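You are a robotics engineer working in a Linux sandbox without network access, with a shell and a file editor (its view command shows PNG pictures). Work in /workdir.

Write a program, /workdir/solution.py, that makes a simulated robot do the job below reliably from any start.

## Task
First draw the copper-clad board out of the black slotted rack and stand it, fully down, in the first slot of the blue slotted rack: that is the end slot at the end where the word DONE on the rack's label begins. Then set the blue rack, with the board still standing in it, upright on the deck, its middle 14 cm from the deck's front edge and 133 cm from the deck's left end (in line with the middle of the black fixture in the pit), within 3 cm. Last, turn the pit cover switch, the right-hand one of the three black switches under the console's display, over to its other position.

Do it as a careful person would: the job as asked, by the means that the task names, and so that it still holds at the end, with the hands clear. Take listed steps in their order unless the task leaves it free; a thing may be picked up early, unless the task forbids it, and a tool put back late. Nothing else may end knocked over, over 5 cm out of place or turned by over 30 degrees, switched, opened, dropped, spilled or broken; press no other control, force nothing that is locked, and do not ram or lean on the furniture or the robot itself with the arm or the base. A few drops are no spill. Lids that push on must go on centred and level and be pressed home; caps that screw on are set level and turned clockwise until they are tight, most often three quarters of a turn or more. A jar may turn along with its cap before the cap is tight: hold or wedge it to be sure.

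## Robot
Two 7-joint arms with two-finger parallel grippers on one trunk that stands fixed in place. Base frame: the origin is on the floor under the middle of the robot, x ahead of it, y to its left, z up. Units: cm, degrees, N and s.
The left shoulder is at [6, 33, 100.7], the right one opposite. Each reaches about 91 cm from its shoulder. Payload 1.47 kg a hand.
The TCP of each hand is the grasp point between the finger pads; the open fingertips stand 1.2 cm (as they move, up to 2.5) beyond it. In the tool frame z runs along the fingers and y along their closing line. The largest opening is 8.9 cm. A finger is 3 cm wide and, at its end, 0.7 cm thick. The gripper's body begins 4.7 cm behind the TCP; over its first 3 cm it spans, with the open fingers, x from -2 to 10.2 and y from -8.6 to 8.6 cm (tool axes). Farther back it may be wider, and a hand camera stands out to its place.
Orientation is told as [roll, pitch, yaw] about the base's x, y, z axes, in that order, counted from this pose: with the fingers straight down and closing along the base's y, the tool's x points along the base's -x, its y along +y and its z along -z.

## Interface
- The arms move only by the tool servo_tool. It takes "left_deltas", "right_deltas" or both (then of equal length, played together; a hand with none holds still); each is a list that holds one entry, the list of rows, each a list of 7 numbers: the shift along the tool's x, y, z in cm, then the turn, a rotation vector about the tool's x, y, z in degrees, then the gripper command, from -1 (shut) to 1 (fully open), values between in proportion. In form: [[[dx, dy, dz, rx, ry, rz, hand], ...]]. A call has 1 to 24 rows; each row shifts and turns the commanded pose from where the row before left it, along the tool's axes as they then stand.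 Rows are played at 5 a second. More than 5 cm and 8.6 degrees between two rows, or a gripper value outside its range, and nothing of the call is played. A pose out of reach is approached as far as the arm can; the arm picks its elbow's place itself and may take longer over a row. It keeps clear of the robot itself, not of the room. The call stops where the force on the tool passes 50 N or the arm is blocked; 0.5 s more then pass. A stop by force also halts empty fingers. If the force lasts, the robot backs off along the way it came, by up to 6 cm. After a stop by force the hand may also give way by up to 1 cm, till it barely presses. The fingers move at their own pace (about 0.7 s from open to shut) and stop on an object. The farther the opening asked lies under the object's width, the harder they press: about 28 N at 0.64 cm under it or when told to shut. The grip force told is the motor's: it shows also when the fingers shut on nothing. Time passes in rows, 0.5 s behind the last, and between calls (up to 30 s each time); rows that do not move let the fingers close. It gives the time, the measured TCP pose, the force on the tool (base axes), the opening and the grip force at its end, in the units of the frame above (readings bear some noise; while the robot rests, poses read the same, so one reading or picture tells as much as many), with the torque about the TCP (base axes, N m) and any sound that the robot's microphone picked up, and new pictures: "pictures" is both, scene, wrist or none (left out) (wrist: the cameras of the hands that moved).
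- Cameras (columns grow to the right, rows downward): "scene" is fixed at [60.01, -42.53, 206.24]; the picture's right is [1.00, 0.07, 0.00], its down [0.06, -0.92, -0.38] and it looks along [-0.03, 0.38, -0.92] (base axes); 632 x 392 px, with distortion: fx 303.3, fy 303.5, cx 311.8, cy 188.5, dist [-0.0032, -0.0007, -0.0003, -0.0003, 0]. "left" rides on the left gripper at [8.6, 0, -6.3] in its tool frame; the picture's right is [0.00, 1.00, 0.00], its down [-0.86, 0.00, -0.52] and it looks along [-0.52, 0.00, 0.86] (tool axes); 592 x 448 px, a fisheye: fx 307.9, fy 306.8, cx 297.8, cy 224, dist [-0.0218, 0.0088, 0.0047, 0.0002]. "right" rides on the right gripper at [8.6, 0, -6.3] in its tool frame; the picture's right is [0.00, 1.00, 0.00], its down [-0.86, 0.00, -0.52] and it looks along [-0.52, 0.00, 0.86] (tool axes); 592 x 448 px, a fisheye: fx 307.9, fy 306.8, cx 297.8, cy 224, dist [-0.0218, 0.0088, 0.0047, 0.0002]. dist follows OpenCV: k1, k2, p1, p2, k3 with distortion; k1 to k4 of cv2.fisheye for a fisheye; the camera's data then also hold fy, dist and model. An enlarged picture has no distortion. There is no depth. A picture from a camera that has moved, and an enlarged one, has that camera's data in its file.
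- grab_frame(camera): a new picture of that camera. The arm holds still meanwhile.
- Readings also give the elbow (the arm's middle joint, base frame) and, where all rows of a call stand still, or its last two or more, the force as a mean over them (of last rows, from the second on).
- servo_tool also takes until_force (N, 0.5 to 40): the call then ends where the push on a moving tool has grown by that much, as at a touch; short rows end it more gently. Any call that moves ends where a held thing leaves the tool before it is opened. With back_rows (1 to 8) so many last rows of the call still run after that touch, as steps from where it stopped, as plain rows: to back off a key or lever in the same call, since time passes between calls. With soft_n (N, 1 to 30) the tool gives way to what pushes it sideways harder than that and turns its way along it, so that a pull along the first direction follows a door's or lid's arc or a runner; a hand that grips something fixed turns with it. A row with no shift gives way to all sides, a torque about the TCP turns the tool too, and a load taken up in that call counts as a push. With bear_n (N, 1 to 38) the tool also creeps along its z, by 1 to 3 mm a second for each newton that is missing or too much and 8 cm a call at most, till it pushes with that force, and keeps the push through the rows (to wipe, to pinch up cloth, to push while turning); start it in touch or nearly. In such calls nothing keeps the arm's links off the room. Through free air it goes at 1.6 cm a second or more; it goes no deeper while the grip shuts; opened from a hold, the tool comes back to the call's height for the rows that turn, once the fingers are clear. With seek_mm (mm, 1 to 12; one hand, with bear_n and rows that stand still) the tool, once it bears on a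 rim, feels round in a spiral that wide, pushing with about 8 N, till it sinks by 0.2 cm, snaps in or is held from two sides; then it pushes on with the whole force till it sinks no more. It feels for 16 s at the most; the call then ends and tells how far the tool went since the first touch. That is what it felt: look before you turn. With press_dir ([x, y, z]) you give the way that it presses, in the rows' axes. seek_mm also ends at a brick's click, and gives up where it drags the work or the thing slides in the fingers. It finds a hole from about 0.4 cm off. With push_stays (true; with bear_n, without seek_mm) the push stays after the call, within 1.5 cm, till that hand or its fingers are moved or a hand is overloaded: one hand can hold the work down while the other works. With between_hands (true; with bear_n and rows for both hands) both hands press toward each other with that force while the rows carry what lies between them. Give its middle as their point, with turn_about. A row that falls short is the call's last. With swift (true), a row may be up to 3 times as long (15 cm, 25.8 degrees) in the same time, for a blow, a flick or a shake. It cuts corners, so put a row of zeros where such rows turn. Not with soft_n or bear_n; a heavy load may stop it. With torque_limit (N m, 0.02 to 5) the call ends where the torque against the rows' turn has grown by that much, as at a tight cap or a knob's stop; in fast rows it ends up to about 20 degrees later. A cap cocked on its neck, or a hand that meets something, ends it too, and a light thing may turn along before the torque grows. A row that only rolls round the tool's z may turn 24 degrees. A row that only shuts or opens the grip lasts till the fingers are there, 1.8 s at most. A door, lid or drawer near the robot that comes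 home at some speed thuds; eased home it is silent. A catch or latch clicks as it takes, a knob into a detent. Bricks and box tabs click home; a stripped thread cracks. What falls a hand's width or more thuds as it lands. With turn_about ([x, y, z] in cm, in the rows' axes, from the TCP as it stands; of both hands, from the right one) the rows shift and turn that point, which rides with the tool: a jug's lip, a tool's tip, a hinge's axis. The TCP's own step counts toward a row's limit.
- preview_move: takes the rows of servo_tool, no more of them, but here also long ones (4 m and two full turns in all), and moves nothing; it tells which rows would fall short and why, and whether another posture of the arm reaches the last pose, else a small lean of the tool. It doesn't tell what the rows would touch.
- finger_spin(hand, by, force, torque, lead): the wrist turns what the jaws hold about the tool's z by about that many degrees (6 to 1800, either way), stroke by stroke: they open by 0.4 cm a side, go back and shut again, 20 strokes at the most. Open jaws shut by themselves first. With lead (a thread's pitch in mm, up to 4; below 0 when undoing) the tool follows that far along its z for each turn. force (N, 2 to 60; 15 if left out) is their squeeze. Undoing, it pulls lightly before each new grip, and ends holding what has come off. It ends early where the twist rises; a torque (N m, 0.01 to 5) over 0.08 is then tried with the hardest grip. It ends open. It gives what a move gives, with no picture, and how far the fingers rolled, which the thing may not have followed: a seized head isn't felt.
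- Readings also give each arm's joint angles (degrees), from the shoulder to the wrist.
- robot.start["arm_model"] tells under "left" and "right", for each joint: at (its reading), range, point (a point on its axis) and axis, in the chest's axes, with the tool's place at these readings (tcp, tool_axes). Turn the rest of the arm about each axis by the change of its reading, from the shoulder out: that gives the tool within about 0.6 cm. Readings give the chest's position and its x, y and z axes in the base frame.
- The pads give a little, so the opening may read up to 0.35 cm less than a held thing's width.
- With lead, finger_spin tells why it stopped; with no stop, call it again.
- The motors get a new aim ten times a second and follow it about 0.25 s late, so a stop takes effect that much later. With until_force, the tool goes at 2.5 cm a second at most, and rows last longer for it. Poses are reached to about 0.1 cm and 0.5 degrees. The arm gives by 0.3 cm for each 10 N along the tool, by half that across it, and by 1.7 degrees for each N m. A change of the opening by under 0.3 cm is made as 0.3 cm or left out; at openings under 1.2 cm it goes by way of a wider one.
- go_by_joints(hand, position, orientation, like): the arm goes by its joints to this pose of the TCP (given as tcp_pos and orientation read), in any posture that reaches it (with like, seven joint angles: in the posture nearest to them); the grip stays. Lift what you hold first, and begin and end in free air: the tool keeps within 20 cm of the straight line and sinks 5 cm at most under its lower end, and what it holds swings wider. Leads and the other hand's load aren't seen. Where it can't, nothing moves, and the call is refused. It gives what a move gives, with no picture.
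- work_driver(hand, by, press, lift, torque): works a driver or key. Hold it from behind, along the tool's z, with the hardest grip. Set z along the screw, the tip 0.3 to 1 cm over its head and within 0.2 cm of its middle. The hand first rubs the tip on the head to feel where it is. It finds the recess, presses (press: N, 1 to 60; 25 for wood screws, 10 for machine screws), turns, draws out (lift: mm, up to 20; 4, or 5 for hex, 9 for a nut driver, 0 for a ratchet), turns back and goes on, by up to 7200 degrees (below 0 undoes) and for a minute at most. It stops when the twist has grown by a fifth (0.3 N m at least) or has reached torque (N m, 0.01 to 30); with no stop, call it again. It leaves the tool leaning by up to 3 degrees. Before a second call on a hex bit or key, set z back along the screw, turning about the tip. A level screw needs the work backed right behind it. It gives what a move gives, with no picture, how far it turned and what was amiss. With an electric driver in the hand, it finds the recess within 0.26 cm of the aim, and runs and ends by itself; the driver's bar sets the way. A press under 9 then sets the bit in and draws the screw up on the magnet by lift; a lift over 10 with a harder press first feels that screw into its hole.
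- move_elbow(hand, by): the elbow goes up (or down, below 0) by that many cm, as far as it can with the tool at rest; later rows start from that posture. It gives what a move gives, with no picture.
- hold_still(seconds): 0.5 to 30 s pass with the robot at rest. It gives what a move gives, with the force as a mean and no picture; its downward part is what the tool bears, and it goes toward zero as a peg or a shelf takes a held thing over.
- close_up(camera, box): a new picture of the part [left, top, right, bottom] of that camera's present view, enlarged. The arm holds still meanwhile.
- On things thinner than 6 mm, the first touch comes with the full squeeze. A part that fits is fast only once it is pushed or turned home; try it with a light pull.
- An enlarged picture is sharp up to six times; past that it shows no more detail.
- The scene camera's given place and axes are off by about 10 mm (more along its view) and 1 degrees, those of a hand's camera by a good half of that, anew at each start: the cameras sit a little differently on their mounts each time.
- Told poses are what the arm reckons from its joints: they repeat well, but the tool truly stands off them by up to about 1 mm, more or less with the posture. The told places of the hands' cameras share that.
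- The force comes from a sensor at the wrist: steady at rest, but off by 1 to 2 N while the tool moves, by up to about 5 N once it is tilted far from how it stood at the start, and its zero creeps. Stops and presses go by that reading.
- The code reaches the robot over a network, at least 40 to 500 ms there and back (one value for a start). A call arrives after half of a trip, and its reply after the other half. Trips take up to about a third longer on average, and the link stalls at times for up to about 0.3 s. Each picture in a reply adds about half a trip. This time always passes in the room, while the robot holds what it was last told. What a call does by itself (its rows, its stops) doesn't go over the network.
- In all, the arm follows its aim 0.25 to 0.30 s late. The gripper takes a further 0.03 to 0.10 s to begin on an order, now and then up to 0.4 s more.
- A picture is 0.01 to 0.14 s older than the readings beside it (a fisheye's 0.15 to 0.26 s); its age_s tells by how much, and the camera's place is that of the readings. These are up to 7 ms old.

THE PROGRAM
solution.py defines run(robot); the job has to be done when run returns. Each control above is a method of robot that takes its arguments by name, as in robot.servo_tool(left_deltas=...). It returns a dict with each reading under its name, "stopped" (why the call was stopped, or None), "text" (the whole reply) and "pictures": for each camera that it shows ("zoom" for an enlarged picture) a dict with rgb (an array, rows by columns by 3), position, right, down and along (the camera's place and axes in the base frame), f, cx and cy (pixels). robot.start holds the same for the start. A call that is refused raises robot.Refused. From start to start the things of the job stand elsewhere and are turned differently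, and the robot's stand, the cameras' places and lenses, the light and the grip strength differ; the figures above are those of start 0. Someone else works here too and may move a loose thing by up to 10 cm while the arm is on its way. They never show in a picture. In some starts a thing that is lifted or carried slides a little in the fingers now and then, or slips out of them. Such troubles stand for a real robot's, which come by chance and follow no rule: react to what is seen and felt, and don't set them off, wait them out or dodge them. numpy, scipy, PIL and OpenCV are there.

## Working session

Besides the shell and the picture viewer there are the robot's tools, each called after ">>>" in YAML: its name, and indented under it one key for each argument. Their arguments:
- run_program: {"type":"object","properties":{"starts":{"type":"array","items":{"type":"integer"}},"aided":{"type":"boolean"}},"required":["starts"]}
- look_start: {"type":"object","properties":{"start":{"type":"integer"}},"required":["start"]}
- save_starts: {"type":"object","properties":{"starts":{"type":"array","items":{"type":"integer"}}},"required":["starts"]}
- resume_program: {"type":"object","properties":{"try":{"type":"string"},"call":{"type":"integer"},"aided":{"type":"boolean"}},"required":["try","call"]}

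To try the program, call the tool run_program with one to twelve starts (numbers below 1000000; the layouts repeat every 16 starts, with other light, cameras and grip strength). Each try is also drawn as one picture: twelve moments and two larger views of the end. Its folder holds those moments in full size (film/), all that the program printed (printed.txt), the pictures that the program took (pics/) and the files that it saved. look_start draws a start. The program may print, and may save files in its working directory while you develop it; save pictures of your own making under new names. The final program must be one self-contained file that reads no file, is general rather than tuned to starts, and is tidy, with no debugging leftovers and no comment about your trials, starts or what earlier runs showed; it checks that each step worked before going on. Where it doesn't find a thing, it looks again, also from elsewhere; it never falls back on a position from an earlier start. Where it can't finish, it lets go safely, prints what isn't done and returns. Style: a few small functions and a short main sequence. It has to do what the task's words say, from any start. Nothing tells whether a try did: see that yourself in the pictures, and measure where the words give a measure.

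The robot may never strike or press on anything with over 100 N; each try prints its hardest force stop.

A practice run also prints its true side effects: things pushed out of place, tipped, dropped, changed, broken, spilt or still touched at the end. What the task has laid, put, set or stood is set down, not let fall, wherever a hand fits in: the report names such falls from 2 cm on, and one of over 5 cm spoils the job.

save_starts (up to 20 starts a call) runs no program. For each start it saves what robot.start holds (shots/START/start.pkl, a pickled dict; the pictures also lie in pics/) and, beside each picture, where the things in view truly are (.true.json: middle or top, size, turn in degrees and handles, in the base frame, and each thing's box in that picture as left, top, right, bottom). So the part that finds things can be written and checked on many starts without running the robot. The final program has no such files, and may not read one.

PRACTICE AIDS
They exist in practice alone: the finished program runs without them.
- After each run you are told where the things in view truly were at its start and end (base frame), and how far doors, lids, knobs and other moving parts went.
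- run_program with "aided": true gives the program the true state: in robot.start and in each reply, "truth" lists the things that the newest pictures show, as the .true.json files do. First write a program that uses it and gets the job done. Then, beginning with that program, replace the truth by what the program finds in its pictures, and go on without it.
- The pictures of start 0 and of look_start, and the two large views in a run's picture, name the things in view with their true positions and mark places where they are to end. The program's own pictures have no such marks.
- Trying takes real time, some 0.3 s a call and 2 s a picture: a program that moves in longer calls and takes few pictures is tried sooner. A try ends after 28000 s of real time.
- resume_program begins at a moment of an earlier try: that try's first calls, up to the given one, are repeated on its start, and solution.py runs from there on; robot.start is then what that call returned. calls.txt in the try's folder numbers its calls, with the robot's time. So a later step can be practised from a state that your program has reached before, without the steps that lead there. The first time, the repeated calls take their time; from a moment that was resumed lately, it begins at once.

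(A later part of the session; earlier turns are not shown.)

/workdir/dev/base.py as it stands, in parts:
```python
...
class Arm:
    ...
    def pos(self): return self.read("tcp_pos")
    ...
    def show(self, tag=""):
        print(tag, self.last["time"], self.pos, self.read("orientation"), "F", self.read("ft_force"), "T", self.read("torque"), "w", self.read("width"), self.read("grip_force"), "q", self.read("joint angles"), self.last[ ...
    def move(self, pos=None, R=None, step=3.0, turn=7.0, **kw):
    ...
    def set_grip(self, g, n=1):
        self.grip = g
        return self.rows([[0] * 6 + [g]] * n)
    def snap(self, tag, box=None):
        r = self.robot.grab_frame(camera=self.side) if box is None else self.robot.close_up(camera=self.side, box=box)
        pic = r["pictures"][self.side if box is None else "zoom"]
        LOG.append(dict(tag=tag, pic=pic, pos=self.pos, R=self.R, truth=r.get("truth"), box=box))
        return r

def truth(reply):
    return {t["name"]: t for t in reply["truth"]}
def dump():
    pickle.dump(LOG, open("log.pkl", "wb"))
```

View /tmp/a.png

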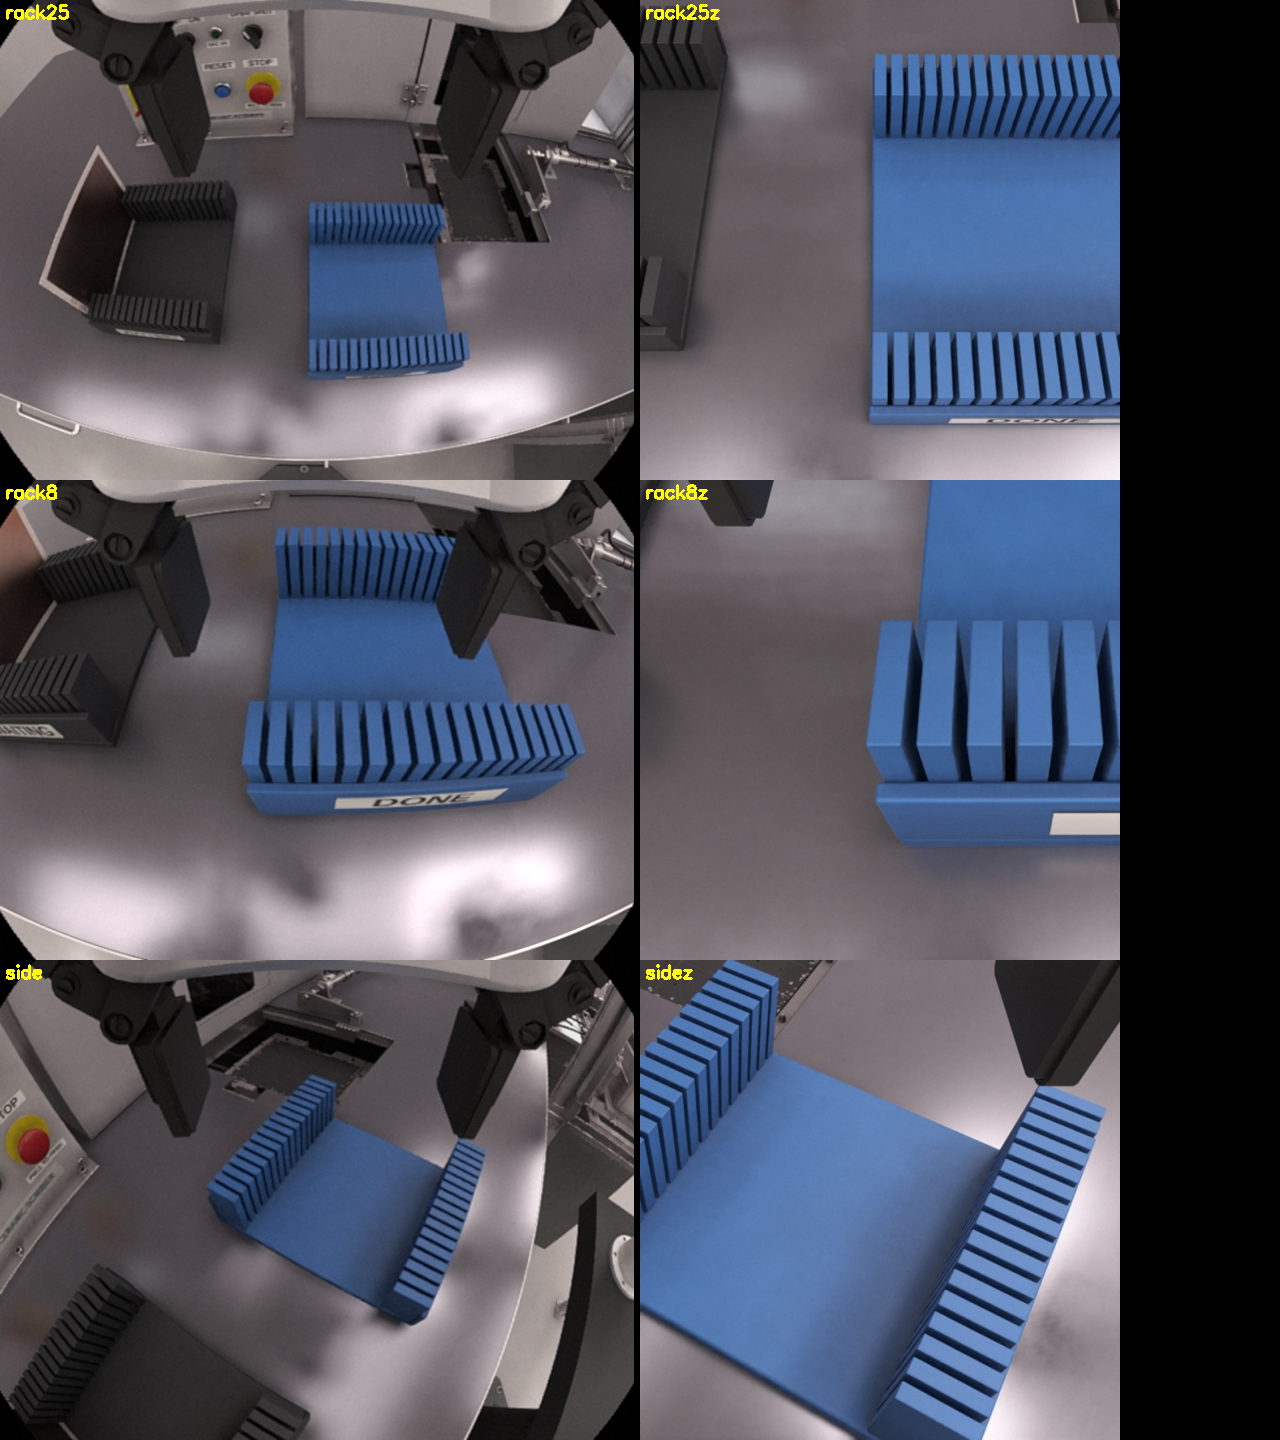

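View /tmp/b.png

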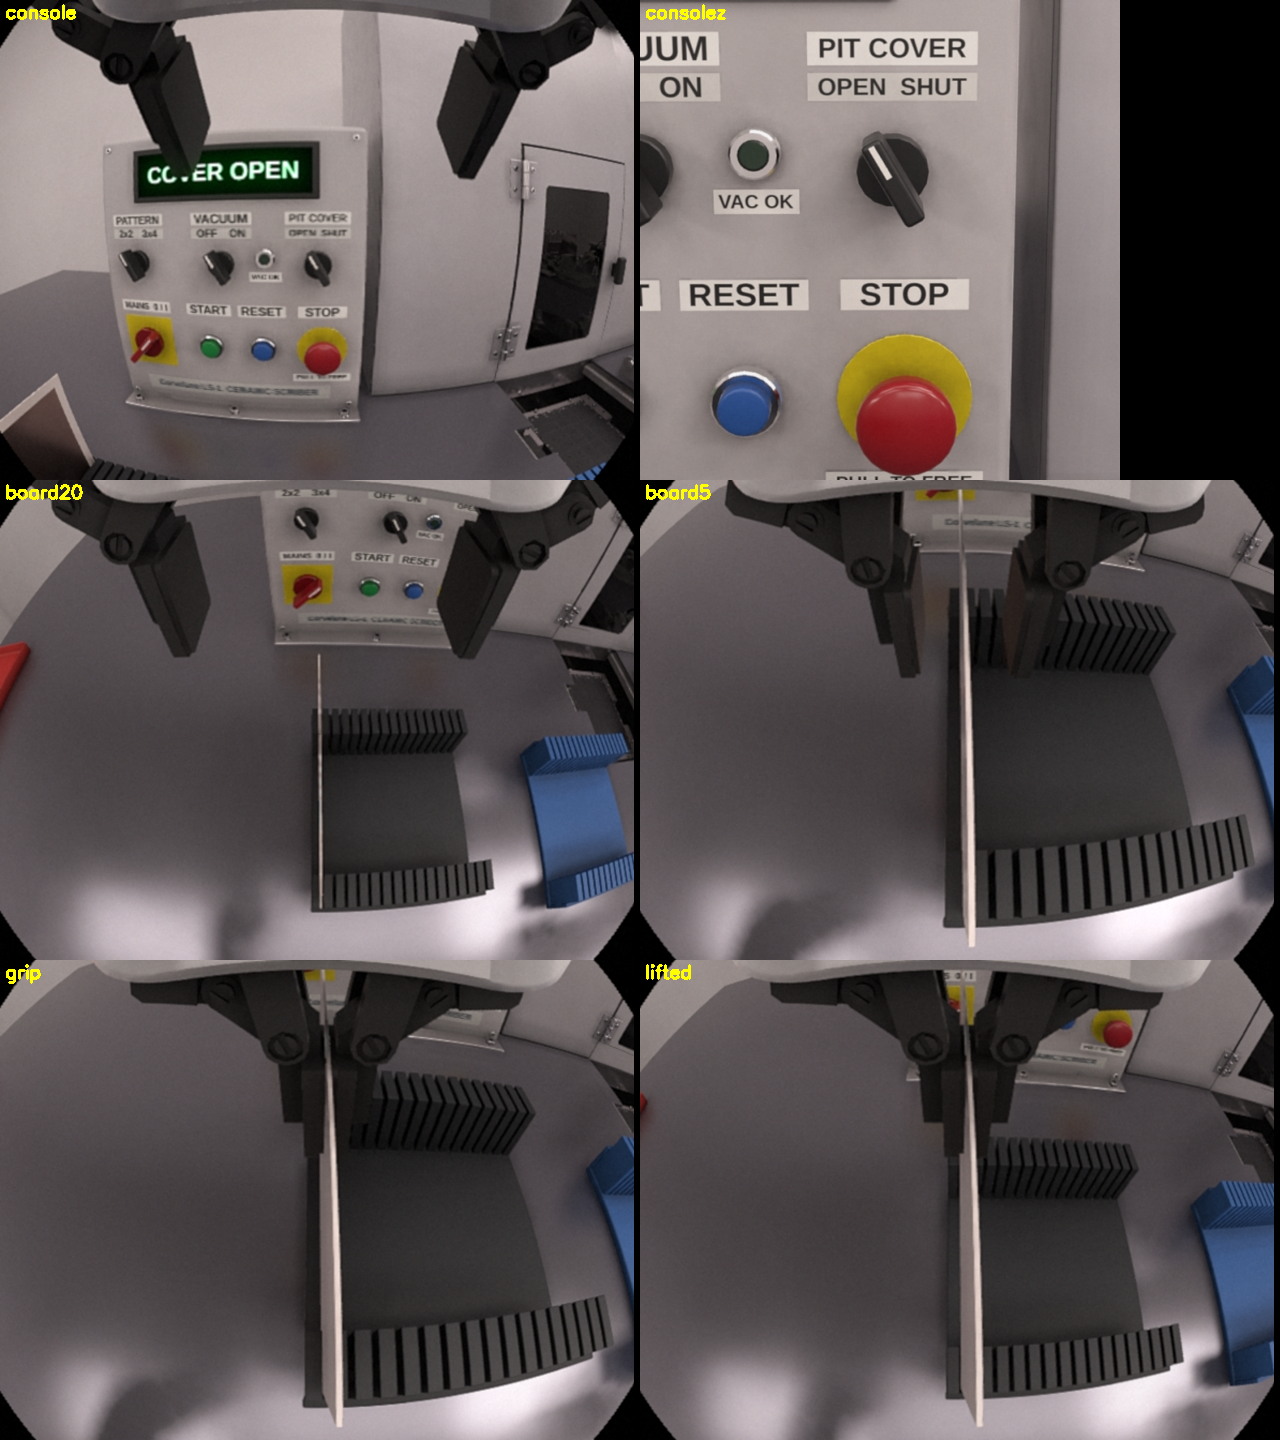

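View /tmp/c.png

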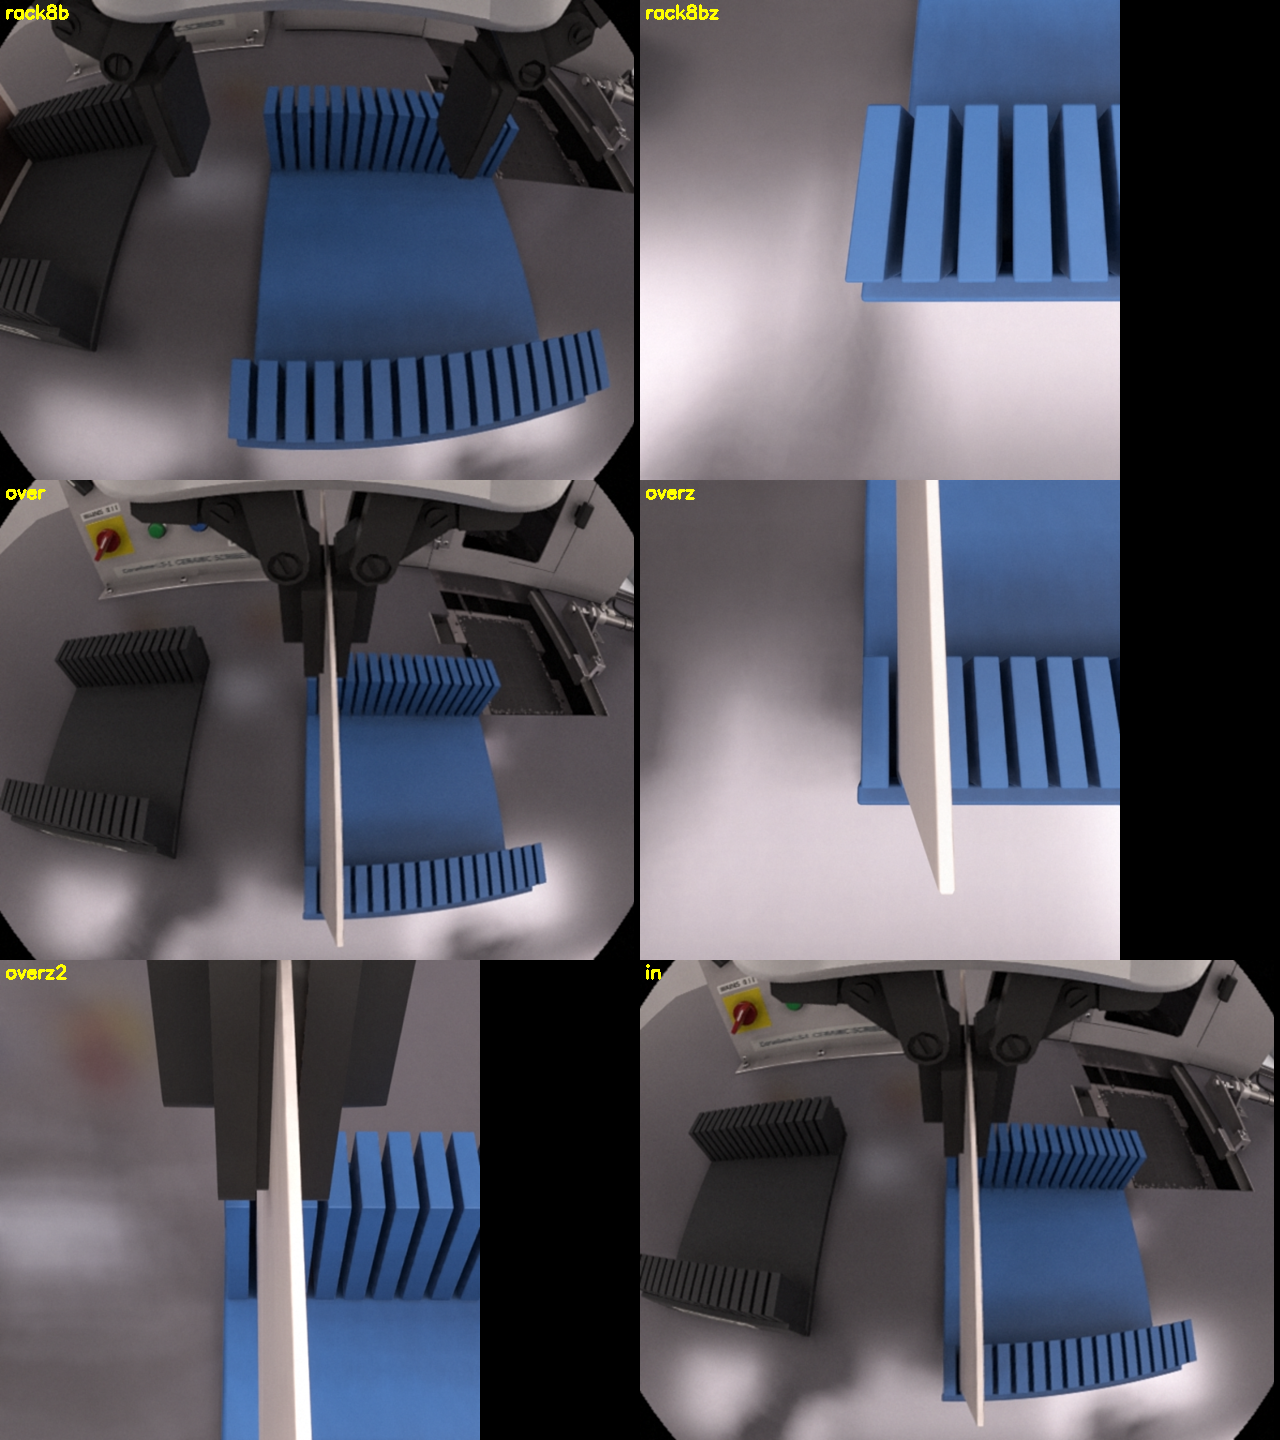

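```bash
cd /workdir; cat > dev/kin.py <<'EOF'
import pickle,numpy as np
from scipy.spatial.transform import Rotation as Rot
from scipy.optimize import least_squares
M=pickle.load(open('/workdir/shots/0/start.pkl','rb'))['arm_model']
DOWN=np.diag([-1.,1,-1])
def ori(r=0,p=0,y=0): return Rot.from_euler("xyz",[r,p,y],degrees=True).as_matrix()@DOWN
def fk(side,q):
    m=M[side]; R=np.eye(3); t=np.zeros(3); pts=[]
    for a,p,d in zip(m['axis'],m['point'],np.array(q)-m['at']):
        p=np.array(p); pts.append(R@p+t+[0,0,100.7])
        r=Rot.from_rotvec(np.array(a)*d,degrees=True).as_matrix()
        t=t+R@(p-r@p); R=R@r
    return R@m['tcp']+t+[0,0,100.7], R@np.array(m['tool_axes']).T, pts
def ik(side,p,R,q0,w=0.002):
    lo,hi=np.array(M[side]['range']).T
    def f(q):
        a,b,_=fk(side,q)
        return np.r_[a-p,Rot.from_matrix(b.T@R).as_rotvec()*30,w*(q-q0)]
    s=least_squares(f,np.clip(q0,lo+1,hi-1),bounds=(lo,hi))
    return s.x,np.linalg.norm(s.fun[:6])
if __name__=="__main__":
    np.set_printoptions(precision=0,suppress=True)
    for name,R in [('near0',ori()),('near-15',ori(0,-15,0)),('far15',ori(0,15,180)),('far25',ori(0,25,180)),('far35',ori(0,35,180))]:
        print(name)
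        for p in [(65,23.6,99),(55,28.6,99),(65,23.6,112),(60.5,0.2,105.5),(55.7,-12.2,105.5),(52,-21,105.5),(63,-19,105.5),(69,-5,105.5)]:
            q,e=ik('left',np.array(p),R,np.array([30,20,0,60,0,90,-140 if 'near' in name else 30.]))
            print('  ',p,q,round(e,1),fk('left',q)[2][3])
    for yaw in (0,-10):
      for p in [(90,5,105),(80,10,105),(85,0,105),(70,10,105)]:
        for roll in (-30,0,30):
            R=Rot.from_euler('x',roll,degrees=True).as_matrix()@ori(0,90,180); R=Rot.from_euler('z',yaw,degrees=True).as_matrix()@R
            q,e=ik('left',np.array(p),R,np.array([30,40,0,60,60,40,-30.]))
            print('  ',yaw,p,roll,q,round(e,1),fk('left',q)[2][3])
EOF
python3 dev/kin.py
```

```text
near0
   (65, 23.6, 99) [  12.   25.   -4.   80.    2.   75. -172.] 0.0 [ 23.  30. 125.]
   (55, 28.6, 99) [   8.    3.   -3.  109.    0.   68. -175.] 0.0 [ 13.  32. 130.]
   (65, 23.6, 112) [  10.   32.   -2.   48.    1.  100. -171.] 0.0 [ 26.  30. 123.]
   (60.5, 0.2, 105.5) [  30.   38.    2.   48.   -1.   93. -149.] 0.0 [ 25.  22. 120.]
   (55.7, -12.2, 105.5) [  42.   53.    0.   23.   -0.  102. -138.] 1.2 [ 26.  15. 114.]
   (52, -21, 105.5) [  50.   55.    0.   23.   -0.   98. -130.] 3.8 [ 23.  12. 113.]
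   (63, -19, 105.5) [  42.   57.    0.   23.   -0.   90. -138.] 8.1 [ 26.  15. 112.]
   (69, -5, 105.5) [  31.   56.    0.   23.   -0.   95. -149.] 5.6 [ 29.  19. 113.]
near-15
   (65, 23.6, 99) [  16.   13.   -7.  101.   -1.   51. -170.] 0.0 [ 17.  30. 128.]
   (55, 28.6, 99) [  20.   -7.  -14.  125.   -4.   47. -171.] 0.0 [  8.  34. 130.]
   (65, 23.6, 112) [  16.   13.   -7.   81.   -1.   72. -171.] 0.0 [ 17.  30. 128.]
   (60.5, 0.2, 105.5) [  33.   22.    1.   78.   -9.   68. -144.] 0.0 [ 19.  24. 126.]
   (55.7, -12.2, 105.5) [  45.   33.    1.   60.  -12.   76. -132.] 0.0 [ 20.  18. 122.]
   (52, -21, 105.5) [  56.   55.  -11.   23.   -2.   92. -130.] 0.5 [ 22.  11. 113.]
   (63, -19, 105.5) [  48.   58.  -11.   23.   -0.   84. -137.] 4.3 [ 25.  13. 112.]
   (69, -5, 105.5) [  36.   56.   -9.   23.   -1.   87. -148.] 1.2 [ 29.  18. 113.]
far15
   (65, 23.6, 99) [ 17.  13.  -8. 101.  -1.  51.  10.] 0.0 [ 17.  30. 128.]
   (55, 28.6, 99) [ 19.  -7. -13. 125.  -4.  47.   9.] 0.0 [  8.  34. 130.]
   (65, 23.6, 112) [17. 13. -8. 81. -1. 72.  9.] 0.0 [ 17.  30. 128.]
   (60.5, 0.2, 105.5) [34. 22. -1. 78. -9. 68. 36.] 0.0 [ 19.  24. 126.]
   (55.7, -12.2, 105.5) [ 46.  33.  -1.  60. -11.  76.  47.] 0.0 [ 20.  18. 122.]
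   (52, -21, 105.5) [ 56.  55. -12.  23.  -2.  92.  50.] 0.5 [ 22.  11. 113.]
   (63, -19, 105.5) [ 48.  58. -11.  23.  -0.  84.  43.] 4.3 [ 25.  13. 112.]
   (69, -5, 105.5) [36. 56. -9. 23. -1. 87. 32.] 1.2 [ 29.  18. 113.]
far25
   (65, 23.6, 99) [ 19.   8.  -9. 113.  -5.  35.  14.] 0.0 [ 15.  31. 129.]
   (55, 28.6, 99) [ 19. -12. -13. 135. -10.  32.  13.] 0.0 [  5.  35. 130.]
   (65, 23.6, 112) [19.  4. -9. 96. -4. 56. 12.] 0.0 [ 13.  31. 130.]
   (60.5, 0.2, 105.5) [ 36.  15.  -1.  91. -17.  54.  43.] 0.0 [ 16.  26. 128.]
   (55.7, -12.2, 105.5) [ 48.  26.  -0.  75. -20.  63.  55.] 0.0 [ 18.  20. 125.]
   (52, -21, 105.5) [ 58.  40.  -4.  53. -19.  74.  58.] 0.0 [ 18.  14. 120.]
   (63, -19, 105.5) [ 52.  59. -19.  23.  -1.  79.  44.] 1.9 [ 24.  12. 112.]
   (69, -5, 105.5) [ 38.  41.  -5.  52. -12.  66.  37.] 0.0 [ 25.  19. 119.]
far35
   (65, 23.6, 99) [ 20.   5. -10. 122. -14.  19.  22.] 0.0 [ 13.  31. 129.]
   (55, 28.6, 99) [ 17. -16. -12. 144. -19.  17.  20.] 0.0 [  4.  35. 130.]
   (65, 23.6, 112) [ 21.  -2. -10. 108. -10.  40.  16.] 0.0 [ 10.  32. 130.]
   (60.5, 0.2, 105.5) [ 37.  11.  -1. 101. -30.  43.  53.] 0.0 [ 15.  27. 129.]
   (55.7, -12.2, 105.5) [ 50.  21.  -0.  85. -33.  54.  64.] 0.0 [ 16.  21. 126.]
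   (52, -21, 105.5) [ 60.  33.  -4.  67. -30.  63.  67.] 0.0 [ 16.  15. 122.]
   (63, -19, 105.5) [ 53.  52. -11.  38. -18.  68.  52.] 0.0 [ 22.  13. 115.]
   (69, -5, 105.5) [ 40.  32.  -7.  71. -21.  50.  46.] 0.0 [ 22.  20. 123.]
   0 (90, 5, 105) -30 [ 43.  92. -91.  44.  56.  -1.  66.] 0.0 [ 31.  17. 100.]
   0 (90, 5, 105) 0 [ 43.  91. -89.  44.  52.  -2.  38.] 0.0 [ 31.  17. 100.]
   0 (90, 5, 105) 30 [ 44.  90. -87.  45.  48.  -3.  11.] 0.0 [ 31.  17. 100.]
   0 (80, 10, 105) -30 [ 29.  49.  -2.  84.  38. -49.   4.] 0.0 [ 28.  21. 116.]
   0 (80, 10, 105) 0 [ 35.  49. -11.  85.  39. -47. -20.] 0.0 [ 28.  19. 116.]
   0 (80, 10, 105) 30 [ 41.  50. -21.  86.  40. -44. -43.] 0.0 [ 27.  17. 116.]
   0 (85, 0, 105) -30 [ 43.  77. -31.  33.  90. -28. -25.] 2.1 [ 29.  15. 103.]
   0 (85, 0, 105) 0 [ 43.  77. -31.  33.  90. -28. -55.] 2.1 [ 29.  15. 103.]
   0 (85, 0, 105) 30 [ 58.  90. -87.  60.  55.  -3.   4.] 0.0 [ 26.  11. 100.]
   0 (70, 10, 105) -30 [ 34.  35.  -1. 110.  39. -61.  10.] 0.0 [ 24.  21. 122.]
   0 (70, 10, 105) 0 [ 40.  35.  -8. 111.  39. -59. -17.] 0.0 [ 23.  20. 122.]
   0 (70, 10, 105) 30 [ 46.  36. -16. 112.  39. -57. -43.] 0.0 [ 22.  19. 121.]
   -10 (90, 5, 105) -30 [ 31.  81. -33.  29.  52. -16.  12.] 0.0 [ 33.  20. 101.]
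   -10 (90, 5, 105) 0 [ 31.  80. -32.  31.  49. -17. -15.] 0.0 [ 33.  20. 101.]
   -10 (90, 5, 105) 30 [ 31.  79. -32.  34.  43. -18. -39.] 0.0 [ 33.  20. 102.]
   -10 (80, 10, 105) -30 [ 73.  81. -88.  87. 174.  23. -63.] 0.0 [ 19.   7. 105.]
   -10 (80, 10, 105) 0 [ 21.  45.   1.  92.  16. -49. -12.] 0.0 [ 29.  24. 118.]
   -10 (80, 10, 105) 30 [ 28.  46.  -9.  93.  16. -48. -34.] 0.0 [ 28.  22. 118.]
   -10 (85, 0, 105) -30 [ 32.  68.  -1.  48.  43. -33.  -7.] 0.0 [ 31.  18. 107.]
   -10 (85, 0, 105) 0 [ 36.  67. -12.  51.  43. -31. -27.] 0.0 [ 30.  17. 107.]
   -10 (85, 0, 105) 30 [ 40.  68. -24.  54.  43. -29. -46.] 0.0 [ 30.  16. 107.]
   -10 (70, 10, 105) -30 [ 21.  32.   8. 117.  20. -61.  16.] 0.0 [ 24.  25. 123.]
   -10 (70, 10, 105) 0 [ 27.  32.  -0. 117.  20. -60. -10.] 0.0 [ 24.  24. 123.]
   -10 (70, 10, 105) 30 [ 34.  32.  -8. 117.  19. -59. -36.] 0.0 [ 23.  23. 123.]
```

```bash
cd /workdir; cat > dev/e2.py <<'EOF'

def run(robot):
    L, R = Arm(robot, "left"), Arm(robot, "right")
    T = truth(robot.start)
    def upd(r, tag):
        if r.get("truth"): T.update(truth(r))
        print(tag, [(T[n]["centre"], T[n]["yaw"], T[n]["tilt"]) for n in ("copper-clad board", "done rack", "waiting rack") if n in T])
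        return np.array(T["copper-clad board"]["centre"]), np.array(T["done rack"]["centre"])
    board, rack = upd(robot.start, "start"); sw = np.array(T["first cover switch"]["pivot"])
    try:
        R.last = robot.go_by_joints(hand="right", position=[45, -42, 118], orientation=[20, 0, 90], like=[-10, -10, 0, 90, 0, 90, 90]); R.show("R")
        F = ori(0, 30, 180)
        L.last = robot.go_by_joints(hand="left", position=list(rack + [0, 12, 24]), orientation=[0, 30, 180], like=[30, 10, 0, 95, -15, 55, 35]); L.show("L")
        board, rack = upd(L.snap("top"), "top")
        L.move(rack + [-4, 0, 14], F); L.show(); board, rack = upd(L.snap("rack"), "rack")
        L.move(board + [-2, -7, 18], F); L.show(); board, rack = upd(L.snap("board"), "board")
        L.grip = -0.4
        L.move(board + [0, 0, 12], F); L.show(); board, rack = upd(L.last, "pre")
        L.move(board + [0, 0, 5.5], F, step=1.5); L.move(board + [0, 0, 5.5], F); L.show()
        L.set_grip(-1); L.show("grip")
        L.move(board + [0, 0, 12], F, step=0.8); L.show("lift"); b, rack = upd(L.last, "lift")
        slot = rack + [0, 7.5, 0]
        L.move([slot[0], slot[1], board[2] + 12], F, step=2); L.show("over")
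        R.move(rack + [0, -22, 22], ori(25, 0, 90)); R.show("R")
        b, rack = upd(L.snap("over"), "over"); R.snap("side"); slot = rack + [0, 7.5, 0]
        aim = L.pos + slot - b; aim[2] = L.pos[2] + 99.4 - b[2]
        for dy in (0, .08, -.08, .16, -.16, .24, -.24):
            L.move(aim + [0, dy, 0], F); L.move(aim + [0, dy, 0], F)
            s = L.move(aim + [0, dy, -1.6], F, step=0.15, until_force=2.5); L.show(f"tap {dy}")
            if not s: break
        s = L.move(aim + [0, dy, -6.3], F, step=0.3, until_force=4); L.show("down"); upd(L.last, "down")
        L.set_grip(-0.5); L.move(L.pos + [0, 0, 8], F); L.show(); b, rack = upd(L.snap("released"), "released")
        L.grip = 1
        L.move([50, 25, 118], F)
        G = ori(0, 0, 90)
        R.grip = 0.5
        R.move(rack + [-8.5, 0, 10], G); R.show()
        R.move(rack + [-8.5, 0, 0.7], G, step=1.5); R.show(); R.snap("rgrasp")
        R.set_grip(-1); R.show("rgrip"); upd(R.last, "rgrip")
        p = R.pos
        R.move(p + [0, 0, 1.5], G, step=0.3); R.last = robot.hold_still(seconds=0.5); R.show("rlift"); upd(R.snap("rlift"), "rlift")
        goal = sw + [-36, -38, 0]
        R.move([goal[0] - 8.5, goal[1], p[2] + 1.5], G, step=1.5); R.show("carried"); upd(R.last, "carried")
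        R.move([goal[0] - 8.5, goal[1], p[2]], G, step=0.3); R.show("set")
        R.set_grip(0.5); R.move(R.pos + [0, 0, 20], G); upd(R.snap("rset"), "rset")
        H = lambda a, lean: Rot.from_euler("x", a, degrees=True).as_matrix() @ ori(0, 90 - lean, 180)
        L.move(sw + [-14, 2, 4], H(-30, 17)); L.show("presw"); L.snap("presw")
        L.grip = -0.3
        L.move(sw + [-8, 0, 0], H(-30, 17)); L.show("presw")
        L.move(sw + [-3.9, 0, 0], H(-30, 17), step=0.4, until_force=8); L.show("sw"); L.snap("sw")
        L.set_grip(-1); L.show("swgrip")
        p = L.pos
        for a in (-20, -10, 0, 10, 20, 30):
            L.move(p, H(a, 17), turn=4); L.show(f"turn {a}"); print(truth(L.last).get("first cover switch", {}).get("now"), L.last.get("sound"))
        print(L.last["text"])
        L.set_grip(-0.3); L.move(L.pos + [-8, 0, 2]); L.show(); L.snap("after")
    finally:
        dump()
EOF
cat dev/base.py dev/e2.py > solution.py
```

```text
(no output)
```

>>> run_program:
  starts: [0,10]
  aided: true

```text
start 0: the program ran to its end; ended at 110 s after 69 calls; force stops 0; side effects: rack in was pushed out of place; picture: runs/003_start0/film.png
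truly, at the start (base frame, cm): copper-clad board middle [65.0, 23.6, 93.7], turned -90.0 degrees; first slot of the done rack top [60.5, 0.2, 86.7], turned -90.0 degrees; done rack middle [60.5, -7.3, 89.0], turned -90.0 degrees; front deck top [55.0, -30.0, 86.0], turned -90.0 degrees; first cover switch middle [90.7, 5.0, 105.0], turned to 0.0 degrees (shut 0.0, open 60.0); first supply cupboard latch middle [44.3, -5.0, 79.1], turned to 0.0 degrees (shut 0.0, open 90.0)
truly, at the end (base frame, cm): copper-clad board middle [58.8, -8.6, 92.1], turned -90.0 degrees; first slot of the done rack top [56.3, -25.3, 86.7], turned -90.0 degrees; done rack middle [56.3, -32.8, 89.0], turned -90.0 degrees; front deck top [55.0, -30.0, 86.0], turned -90.0 degrees; first cover switch middle [90.7, 5.0, 105.0], turned to 60.0 degrees (shut 0.0, open 60.0); first vacuum switch middle [90.7, 15.0, 105.0], turned to 0.0 degrees (shut 0.0, open 60.0); first stop button middle [90.0, 4.5, 95.2], slid to 0.0 (shut 0.0, open 0.5); first reset button middle [91.2, 11.0, 95.2], slid to -0.0 (shut 0.0, open 0.4); first start button middle [91.2, 17.0, 95.2], slid to -0.0 (shut 0.0, open 0.4); first pattern switch middle [90.7, 25.0, 105.0], turned to 0.0 degrees (shut 0.0, open 60.0); first mains switch middle [90.7, 25.0, 95.2], turned to 90.0 degrees (shut 0.0, open 90.0); waiting rack middle [60.7, -12.7, 89.0], turned -87.0 degrees; first hood door middle [95.0, -32.6, 105.5], turned to 0.0 degrees (shut 0.0, open 110.0); first pit shutter middle [82.0, -29.6, 85.7], slid to 19.98 (shut 20.0, open 0.0)
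truly, parts that move: first cover switch turns from 0 (shut) to 60 (open) degrees: 0 at the start, 0 to 60 on the way, 60 at the end; first supply cupboard latch turns from 0 (shut) to 90 (open) degrees: 0 at the start, 0 to 0 on the way, 0 at the end; first filter cupboard latch turns from 0 (shut) to 90 (open) degrees: 0 at the start, 0 to 0 on the way, 0 at the end; first vacuum switch turns from 0 (shut) to 60 (open) degrees: 0 at the start, 0 to 0 on the way, 0 at the end; first stop button slides from 0 (shut) to 5 (open) mm: 0 at the start, 0 to 0 on the way, 0 at the end; first reset button slides from 0 (shut) to 4 (open) mm: -0 at the start, -0 to -0 on the way, -0 at the end; first pattern switch turns from 0 (shut) to 60 (open) degrees: 0 at the start, 0 to 0 on the way, 0 at the end; first mains switch turns from 0 (shut) to 90 (open) degrees: 90 at the start, 90 to 90 on the way, 90 at the end
[  25.6   28.5  -10.3   81.2 -122.8    7.6  160.9] None
presw 93.5 [ 83.91   4.99 104.78] [  62.9   55.9 -121.5] F [ 1.3  0.8 -0.6] T [-0.03 -0.04 -0.14] w 3.08 0.0 q [  23.    44.4   -9.3   64.  -112.     6.3  151.5] None
sw 96.5 [ 88.22   5.07 105.11] [  62.9   55.9 -121.5] F [ 0.9  0.7 -0.3] T [-0.02  0.   -0.13] w 3.08 0.0 q [ 17.1  55.2  -3.1  49.9 -88.4   6.  123.7] None
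swgrip 98.4 [ 88.18   4.93 105.24] [  63.2   56.  -121.9] F [ 1.4 -1.5  0.6] T [-0.07 -0.15 -0.07] w 0.85 27.8 q [ 16.9  55.4  -3.1  49.4 -88.5   5.2 123.5] None
turn -20 99.8 [ 88.17   4.86 105.26] [  51.7   63.5 -131.3] F [ 4.8 -2.9  2.7] T [-0.04  0.36 -0.44] w 0.85 27.7 q [ 17.3  54.5  -0.8  50.9 -84.1  10.2 109. ] None
9.2 None
turn -10 101.2 [ 88.16   4.83 105.25] [  31.    70.6 -150.4] F [ 6.3 -4.   2.6] T [-0.04  0.05 -0.29] w 0.85 28.2 q [ 18.5  54.2  -0.5  51.1 -83.   14.6  97.9] None
19.9 None
turn 0 102.5 [ 88.16   4.82 105.25] [-1.000e-01  7.330e+01  1.796e+02] F [ 4.6 -4.5  1.9] T [-0.01  0.13 -0.27] w 0.85 27.9 q [ 19.5  54.3  -0.4  50.8 -82.2  18.2  87.7] None
29.9 None
turn 10 103.9 [ 88.14   4.8  105.28] [-31.1  70.3 150.1] F [ 2.8 -4.6  0.9] T [-0.05 -0.56 -0.35] w 0.85 27.5 q [ 20.6  54.8  -0.3  49.9 -81.3  22.4  77.4] None
39.9 None
turn 20 105.3 [ 88.14   4.76 105.27] [-50.8  64.1 132.3] F [ 6.2 -7.3  1.3] T [-0.05 -0.28 -0.43] w 0.85 28.0 q [ 22.3  55.5  -1.1  48.7 -81.6  26.6  69.3] None
49.5 None
turn 30 106.7 [ 88.17   4.71 105.25] [-62.9  55.8 121.4] F [ 5.6 -9.7  2.6] T [ 0.    0.24 -0.19] w 0.85 27.5 q [ 23.7  56.3  -2.2  47.6 -82.6  29.5  61.1] None
59.9 None
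time: 106.7
left_tcp_pos: [88.17, 4.71, 105.25]
left_orientation: [-62.9, 55.8, 121.4]
left_ft_force: [5.6, -9.7, 2.6]
left_torque: [0.0, 0.24, -0.19]
left_width: 0.85
left_grip_force: 27.5
left_joint angles: [23.7, 56.3, -2.2, 47.6, -82.6, 29.5, 61.1]
left_elbow: [31.12, 22.2, 112.59]
right_tcp_pos: [47.65, -33.1, 109.57]
right_orientation: [0.4, -0.3, 90.1]
right_ft_force: [0.0, 0.4, 0.1]
right_torque: [-0.06, 0.0, 0.01]
right_width: 6.68
right_grip_force: 0.1
right_joint angles: [12.0, -11.7, -10.8, 107.9, -1.9, 84.0, 91.6]
right_elbow: [5.32, -34.1, 130.4]
left joints allow a turn about the tool's z of: [230.0, -110.0]
chest position: [0.0, -0.04, 100.69]
chest axes: [[1.0, 0.0, -0.0001], [0.0, 1.0, 0.0004], [0.0001, -0.0004, 1.0]]
heard: click
 109.7 [ 80.31   5.5  106.89] [-63.5  55.4 121.8] F [ 1.8  1.3 -1. ] T [-0.01 -0.07 -0.15] w 3.11 0.0 q [ 31.2  35.4  -8.2  77.5 -93.7  31.3  77.6] None

start 10: the program ran to its end; ended at 83 s after 51 calls; force stops 0; side effects: none; picture: runs/003_start10/film.png
truly, at the start (base frame, cm): copper-clad board middle [60.0, 18.6, 93.7], turned -90.0 degrees; first slot of the done rack top [55.7, -12.2, 86.7], turned -90.0 degrees; done rack middle [55.7, -19.7, 89.0], turned -90.0 degrees; front deck top [50.0, -35.0, 86.0], turned -90.0 degrees; first cover switch middle [85.7, 0.0, 105.0], turned to 0.0 degrees (shut 0.0, open 60.0); first supply cupboard latch middle [39.3, -10.0, 79.1], turned to 0.0 degrees (shut 0.0, open 90.0)
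truly, at the end (base frame, cm): copper-clad board middle [51.3, -30.7, 93.7], turned 90.0 degrees; first slot of the done rack top [51.1, -30.5, 86.7], turned -90.0 degrees; done rack middle [51.2, -38.0, 89.0], turned -90.0 degrees; front deck top [50.0, -35.0, 86.0], turned -90.0 degrees; first cover switch middle [85.7, 0.0, 105.0], turned to 59.9 degrees (shut 0.0, open 60.0); first vacuum switch middle [85.7, 10.0, 105.0], turned to 0.0 degrees (shut 0.0, open 60.0); first stop button middle [85.0, -0.5, 95.2], slid to 0.0 (shut 0.0, open 0.5); first reset button middle [86.2, 6.0, 95.2], slid to -0.0 (shut 0.0, open 0.4); first start button middle [86.2, 12.0, 95.2], slid to -0.0 (shut 0.0, open 0.4); first pattern switch middle [85.7, 20.0, 105.0], turned to 0.0 degrees (shut 0.0, open 60.0); first mains switch middle [85.7, 20.0, 95.2], turned to 90.0 degrees (shut 0.0, open 90.0); waiting rack middle [60.0, 11.0, 89.0], turned -90.0 degrees; first hood door middle [90.0, -37.6, 105.5], turned to 0.0 degrees (shut 0.0, open 110.0); first pit shutter middle [77.0, -34.6, 85.7], slid to 19.98 (shut 20.0, open 0.0)
truly, parts that move: first cover switch turns from 0 (shut) to 60 (open) degrees: 0 at the start, 0 to 59.9 on the way, 59.9 at the end; first supply cupboard latch turns from 0 (shut) to 90 (open) degrees: 0 at the start, 0 to 0 on the way, 0 at the end; first filter cupboard latch turns from 0 (shut) to 90 (open) degrees: 0 at the start, 0 to 0 on the way, 0 at the end; first stop button slides from 0 (shut) to 5 (open) mm: 0 at the start, 0 to 0 on the way, 0 at the end; first vacuum switch turns from 0 (shut) to 60 (open) degrees: 0 at the start, 0 to 0 on the way, 0 at the end; first reset button slides from 0 (shut) to 4 (open) mm: -0 at the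 start, -0 to -0 on the way, -0 at the end; first start button slides from 0 (shut) to 4 (open) mm: -0 at the start, -0 to -0 on the way, -0 at the end; first pattern switch turns from 0 (shut) to 60 (open) degrees: 0 at the start, 0 to 0 on the way, 0 at the end
0e+01 8.0000e-02 1.0518e+02] [  63.8   55.9 -120.8] F [1.6 0.5 2.1] T [ 0.06  0.39 -0.05] w 3.09 0.1 q [ 2.410e+01  3.660e+01  1.000e-01  7.600e+01 -1.163e+02  1.700e+01
  1.525e+02] None
sw 69.7 [ 83.15  -0.19 104.87] [  62.6   55.8 -121.7] F [ 1.4 -0.1  1.5] T [0.07 0.31 0.02] w 3.09 0.0 q [  21.5   46.1    1.3   62.8 -104.7   14.2  138.9] None
swgrip 70.9 [ 83.16  -0.14 104.86] [  62.6   55.9 -121.7] F [1.2 0.7 1.5] T [0.1  0.28 0.02] w 0.85 28.0 q [  21.5   46.1    1.3   62.8 -104.8   14.2  139. ] None
turn -20 72.9 [ 8.3150e+01 -9.0000e-02  1.0484e+02] [  51.2   63.9 -131.7] F [3.1 2.4 1.4] T [0.02 0.11 0.16] w 0.85 27.4 q [ 22.5  45.9   1.1  63.4 -99.   17.2 124.5] None
9.8 None
turn -10 74.2 [ 8.3150e+01 -5.0000e-02  1.0482e+02] [  30.6   70.4 -150.8] F [2.7 3.3 2. ] T [0.04 0.6  0.07] w 0.85 27.9 q [ 23.5  45.9   1.3  63.5 -94.5  20.9 110.7] None
20.0 None
turn 0 75.4 [ 8.315e+01 -1.000e-02  1.048e+02] [   0.8   73.  -179.2] F [1.2 5.1 1.6] T [0.01 0.32 0.22] w 0.85 27.5 q [ 24.6  46.1   1.3  63.2 -92.2  24.6  99.7] None
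29.6 None
turn 10 76.6 [8.315e+01 1.000e-02 1.048e+02] [-31.4  70.4 150.4] F [-3.4  8.2  1.5] T [0.01 0.27 0.25] w 0.85 27.9 q [ 26.2  46.8   0.9  62.3 -90.6  29.   88.8] None
39.9 None
turn 20 77.8 [8.3140e+01 6.0000e-02 1.0482e+02] [-51.5  63.8 131.7] F [-1.8 10.1  1.3] T [-0.01  0.35  0.3 ] w 0.85 27.5 q [ 27.6  47.5   0.4  61.3 -89.9  32.7  79.1] None
50.0 None
turn 30 79.0 [8.3140e+01 9.0000e-02 1.0483e+02] [-63.4  55.8 121.6] F [-4.9 12.8  1.2] T [-0.04  0.28  0.36] w 0.85 28.1 q [ 29.3  48.6  -0.5  60.  -90.1  36.5  70.4] None
59.9 None
time: 79.0
left_tcp_pos: [83.14, 0.09, 104.83]
left_orientation: [-63.4, 55.8, 121.6]
left_ft_force: [-4.9, 12.8, 1.2]
left_torque: [-0.04, 0.28, 0.36]
left_width: 0.85
left_grip_force: 28.1
left_joint angles: [29.3, 48.6, -0.5, 60.0, -90.1, 36.5, 70.4]
left_elbow: [28.19, 20.61, 116.1]
right_tcp_pos: [42.74, -37.66, 109.74]
right_orientation: [0.5, 0.7, 90.2]
right_ft_force: [0.2, -0.2, 0.2]
right_torque: [0.04, 0.03, 0.01]
right_width: 6.66
right_grip_force: 0.0
right_joint angles: [2.2, -20.4, -7.2, 115.6, -3.2, 85.1, 85.5]
right_elbow: [0.7, -33.9, 130.01]
left joints allow a turn about the tool's z of: [240.0, -100.0]
chest position: [-0.03, 0.04, 100.7]
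chest axes: [[1.0, 0.0, 0.0002], [0.0, 1.0, -0.0004], [-0.0002, 0.0004, 1.0]]
heard: click
 82.9 [ 75.12  -0.66 106.97] [-62.9  56.1 120.6] F [3.2 0.1 0.8] T [0.02 0.28 0.1 ] w 3.13 0.0 q [ 34.7  31.3  -2.   83.2 -95.8  38.9  80.1] None
```

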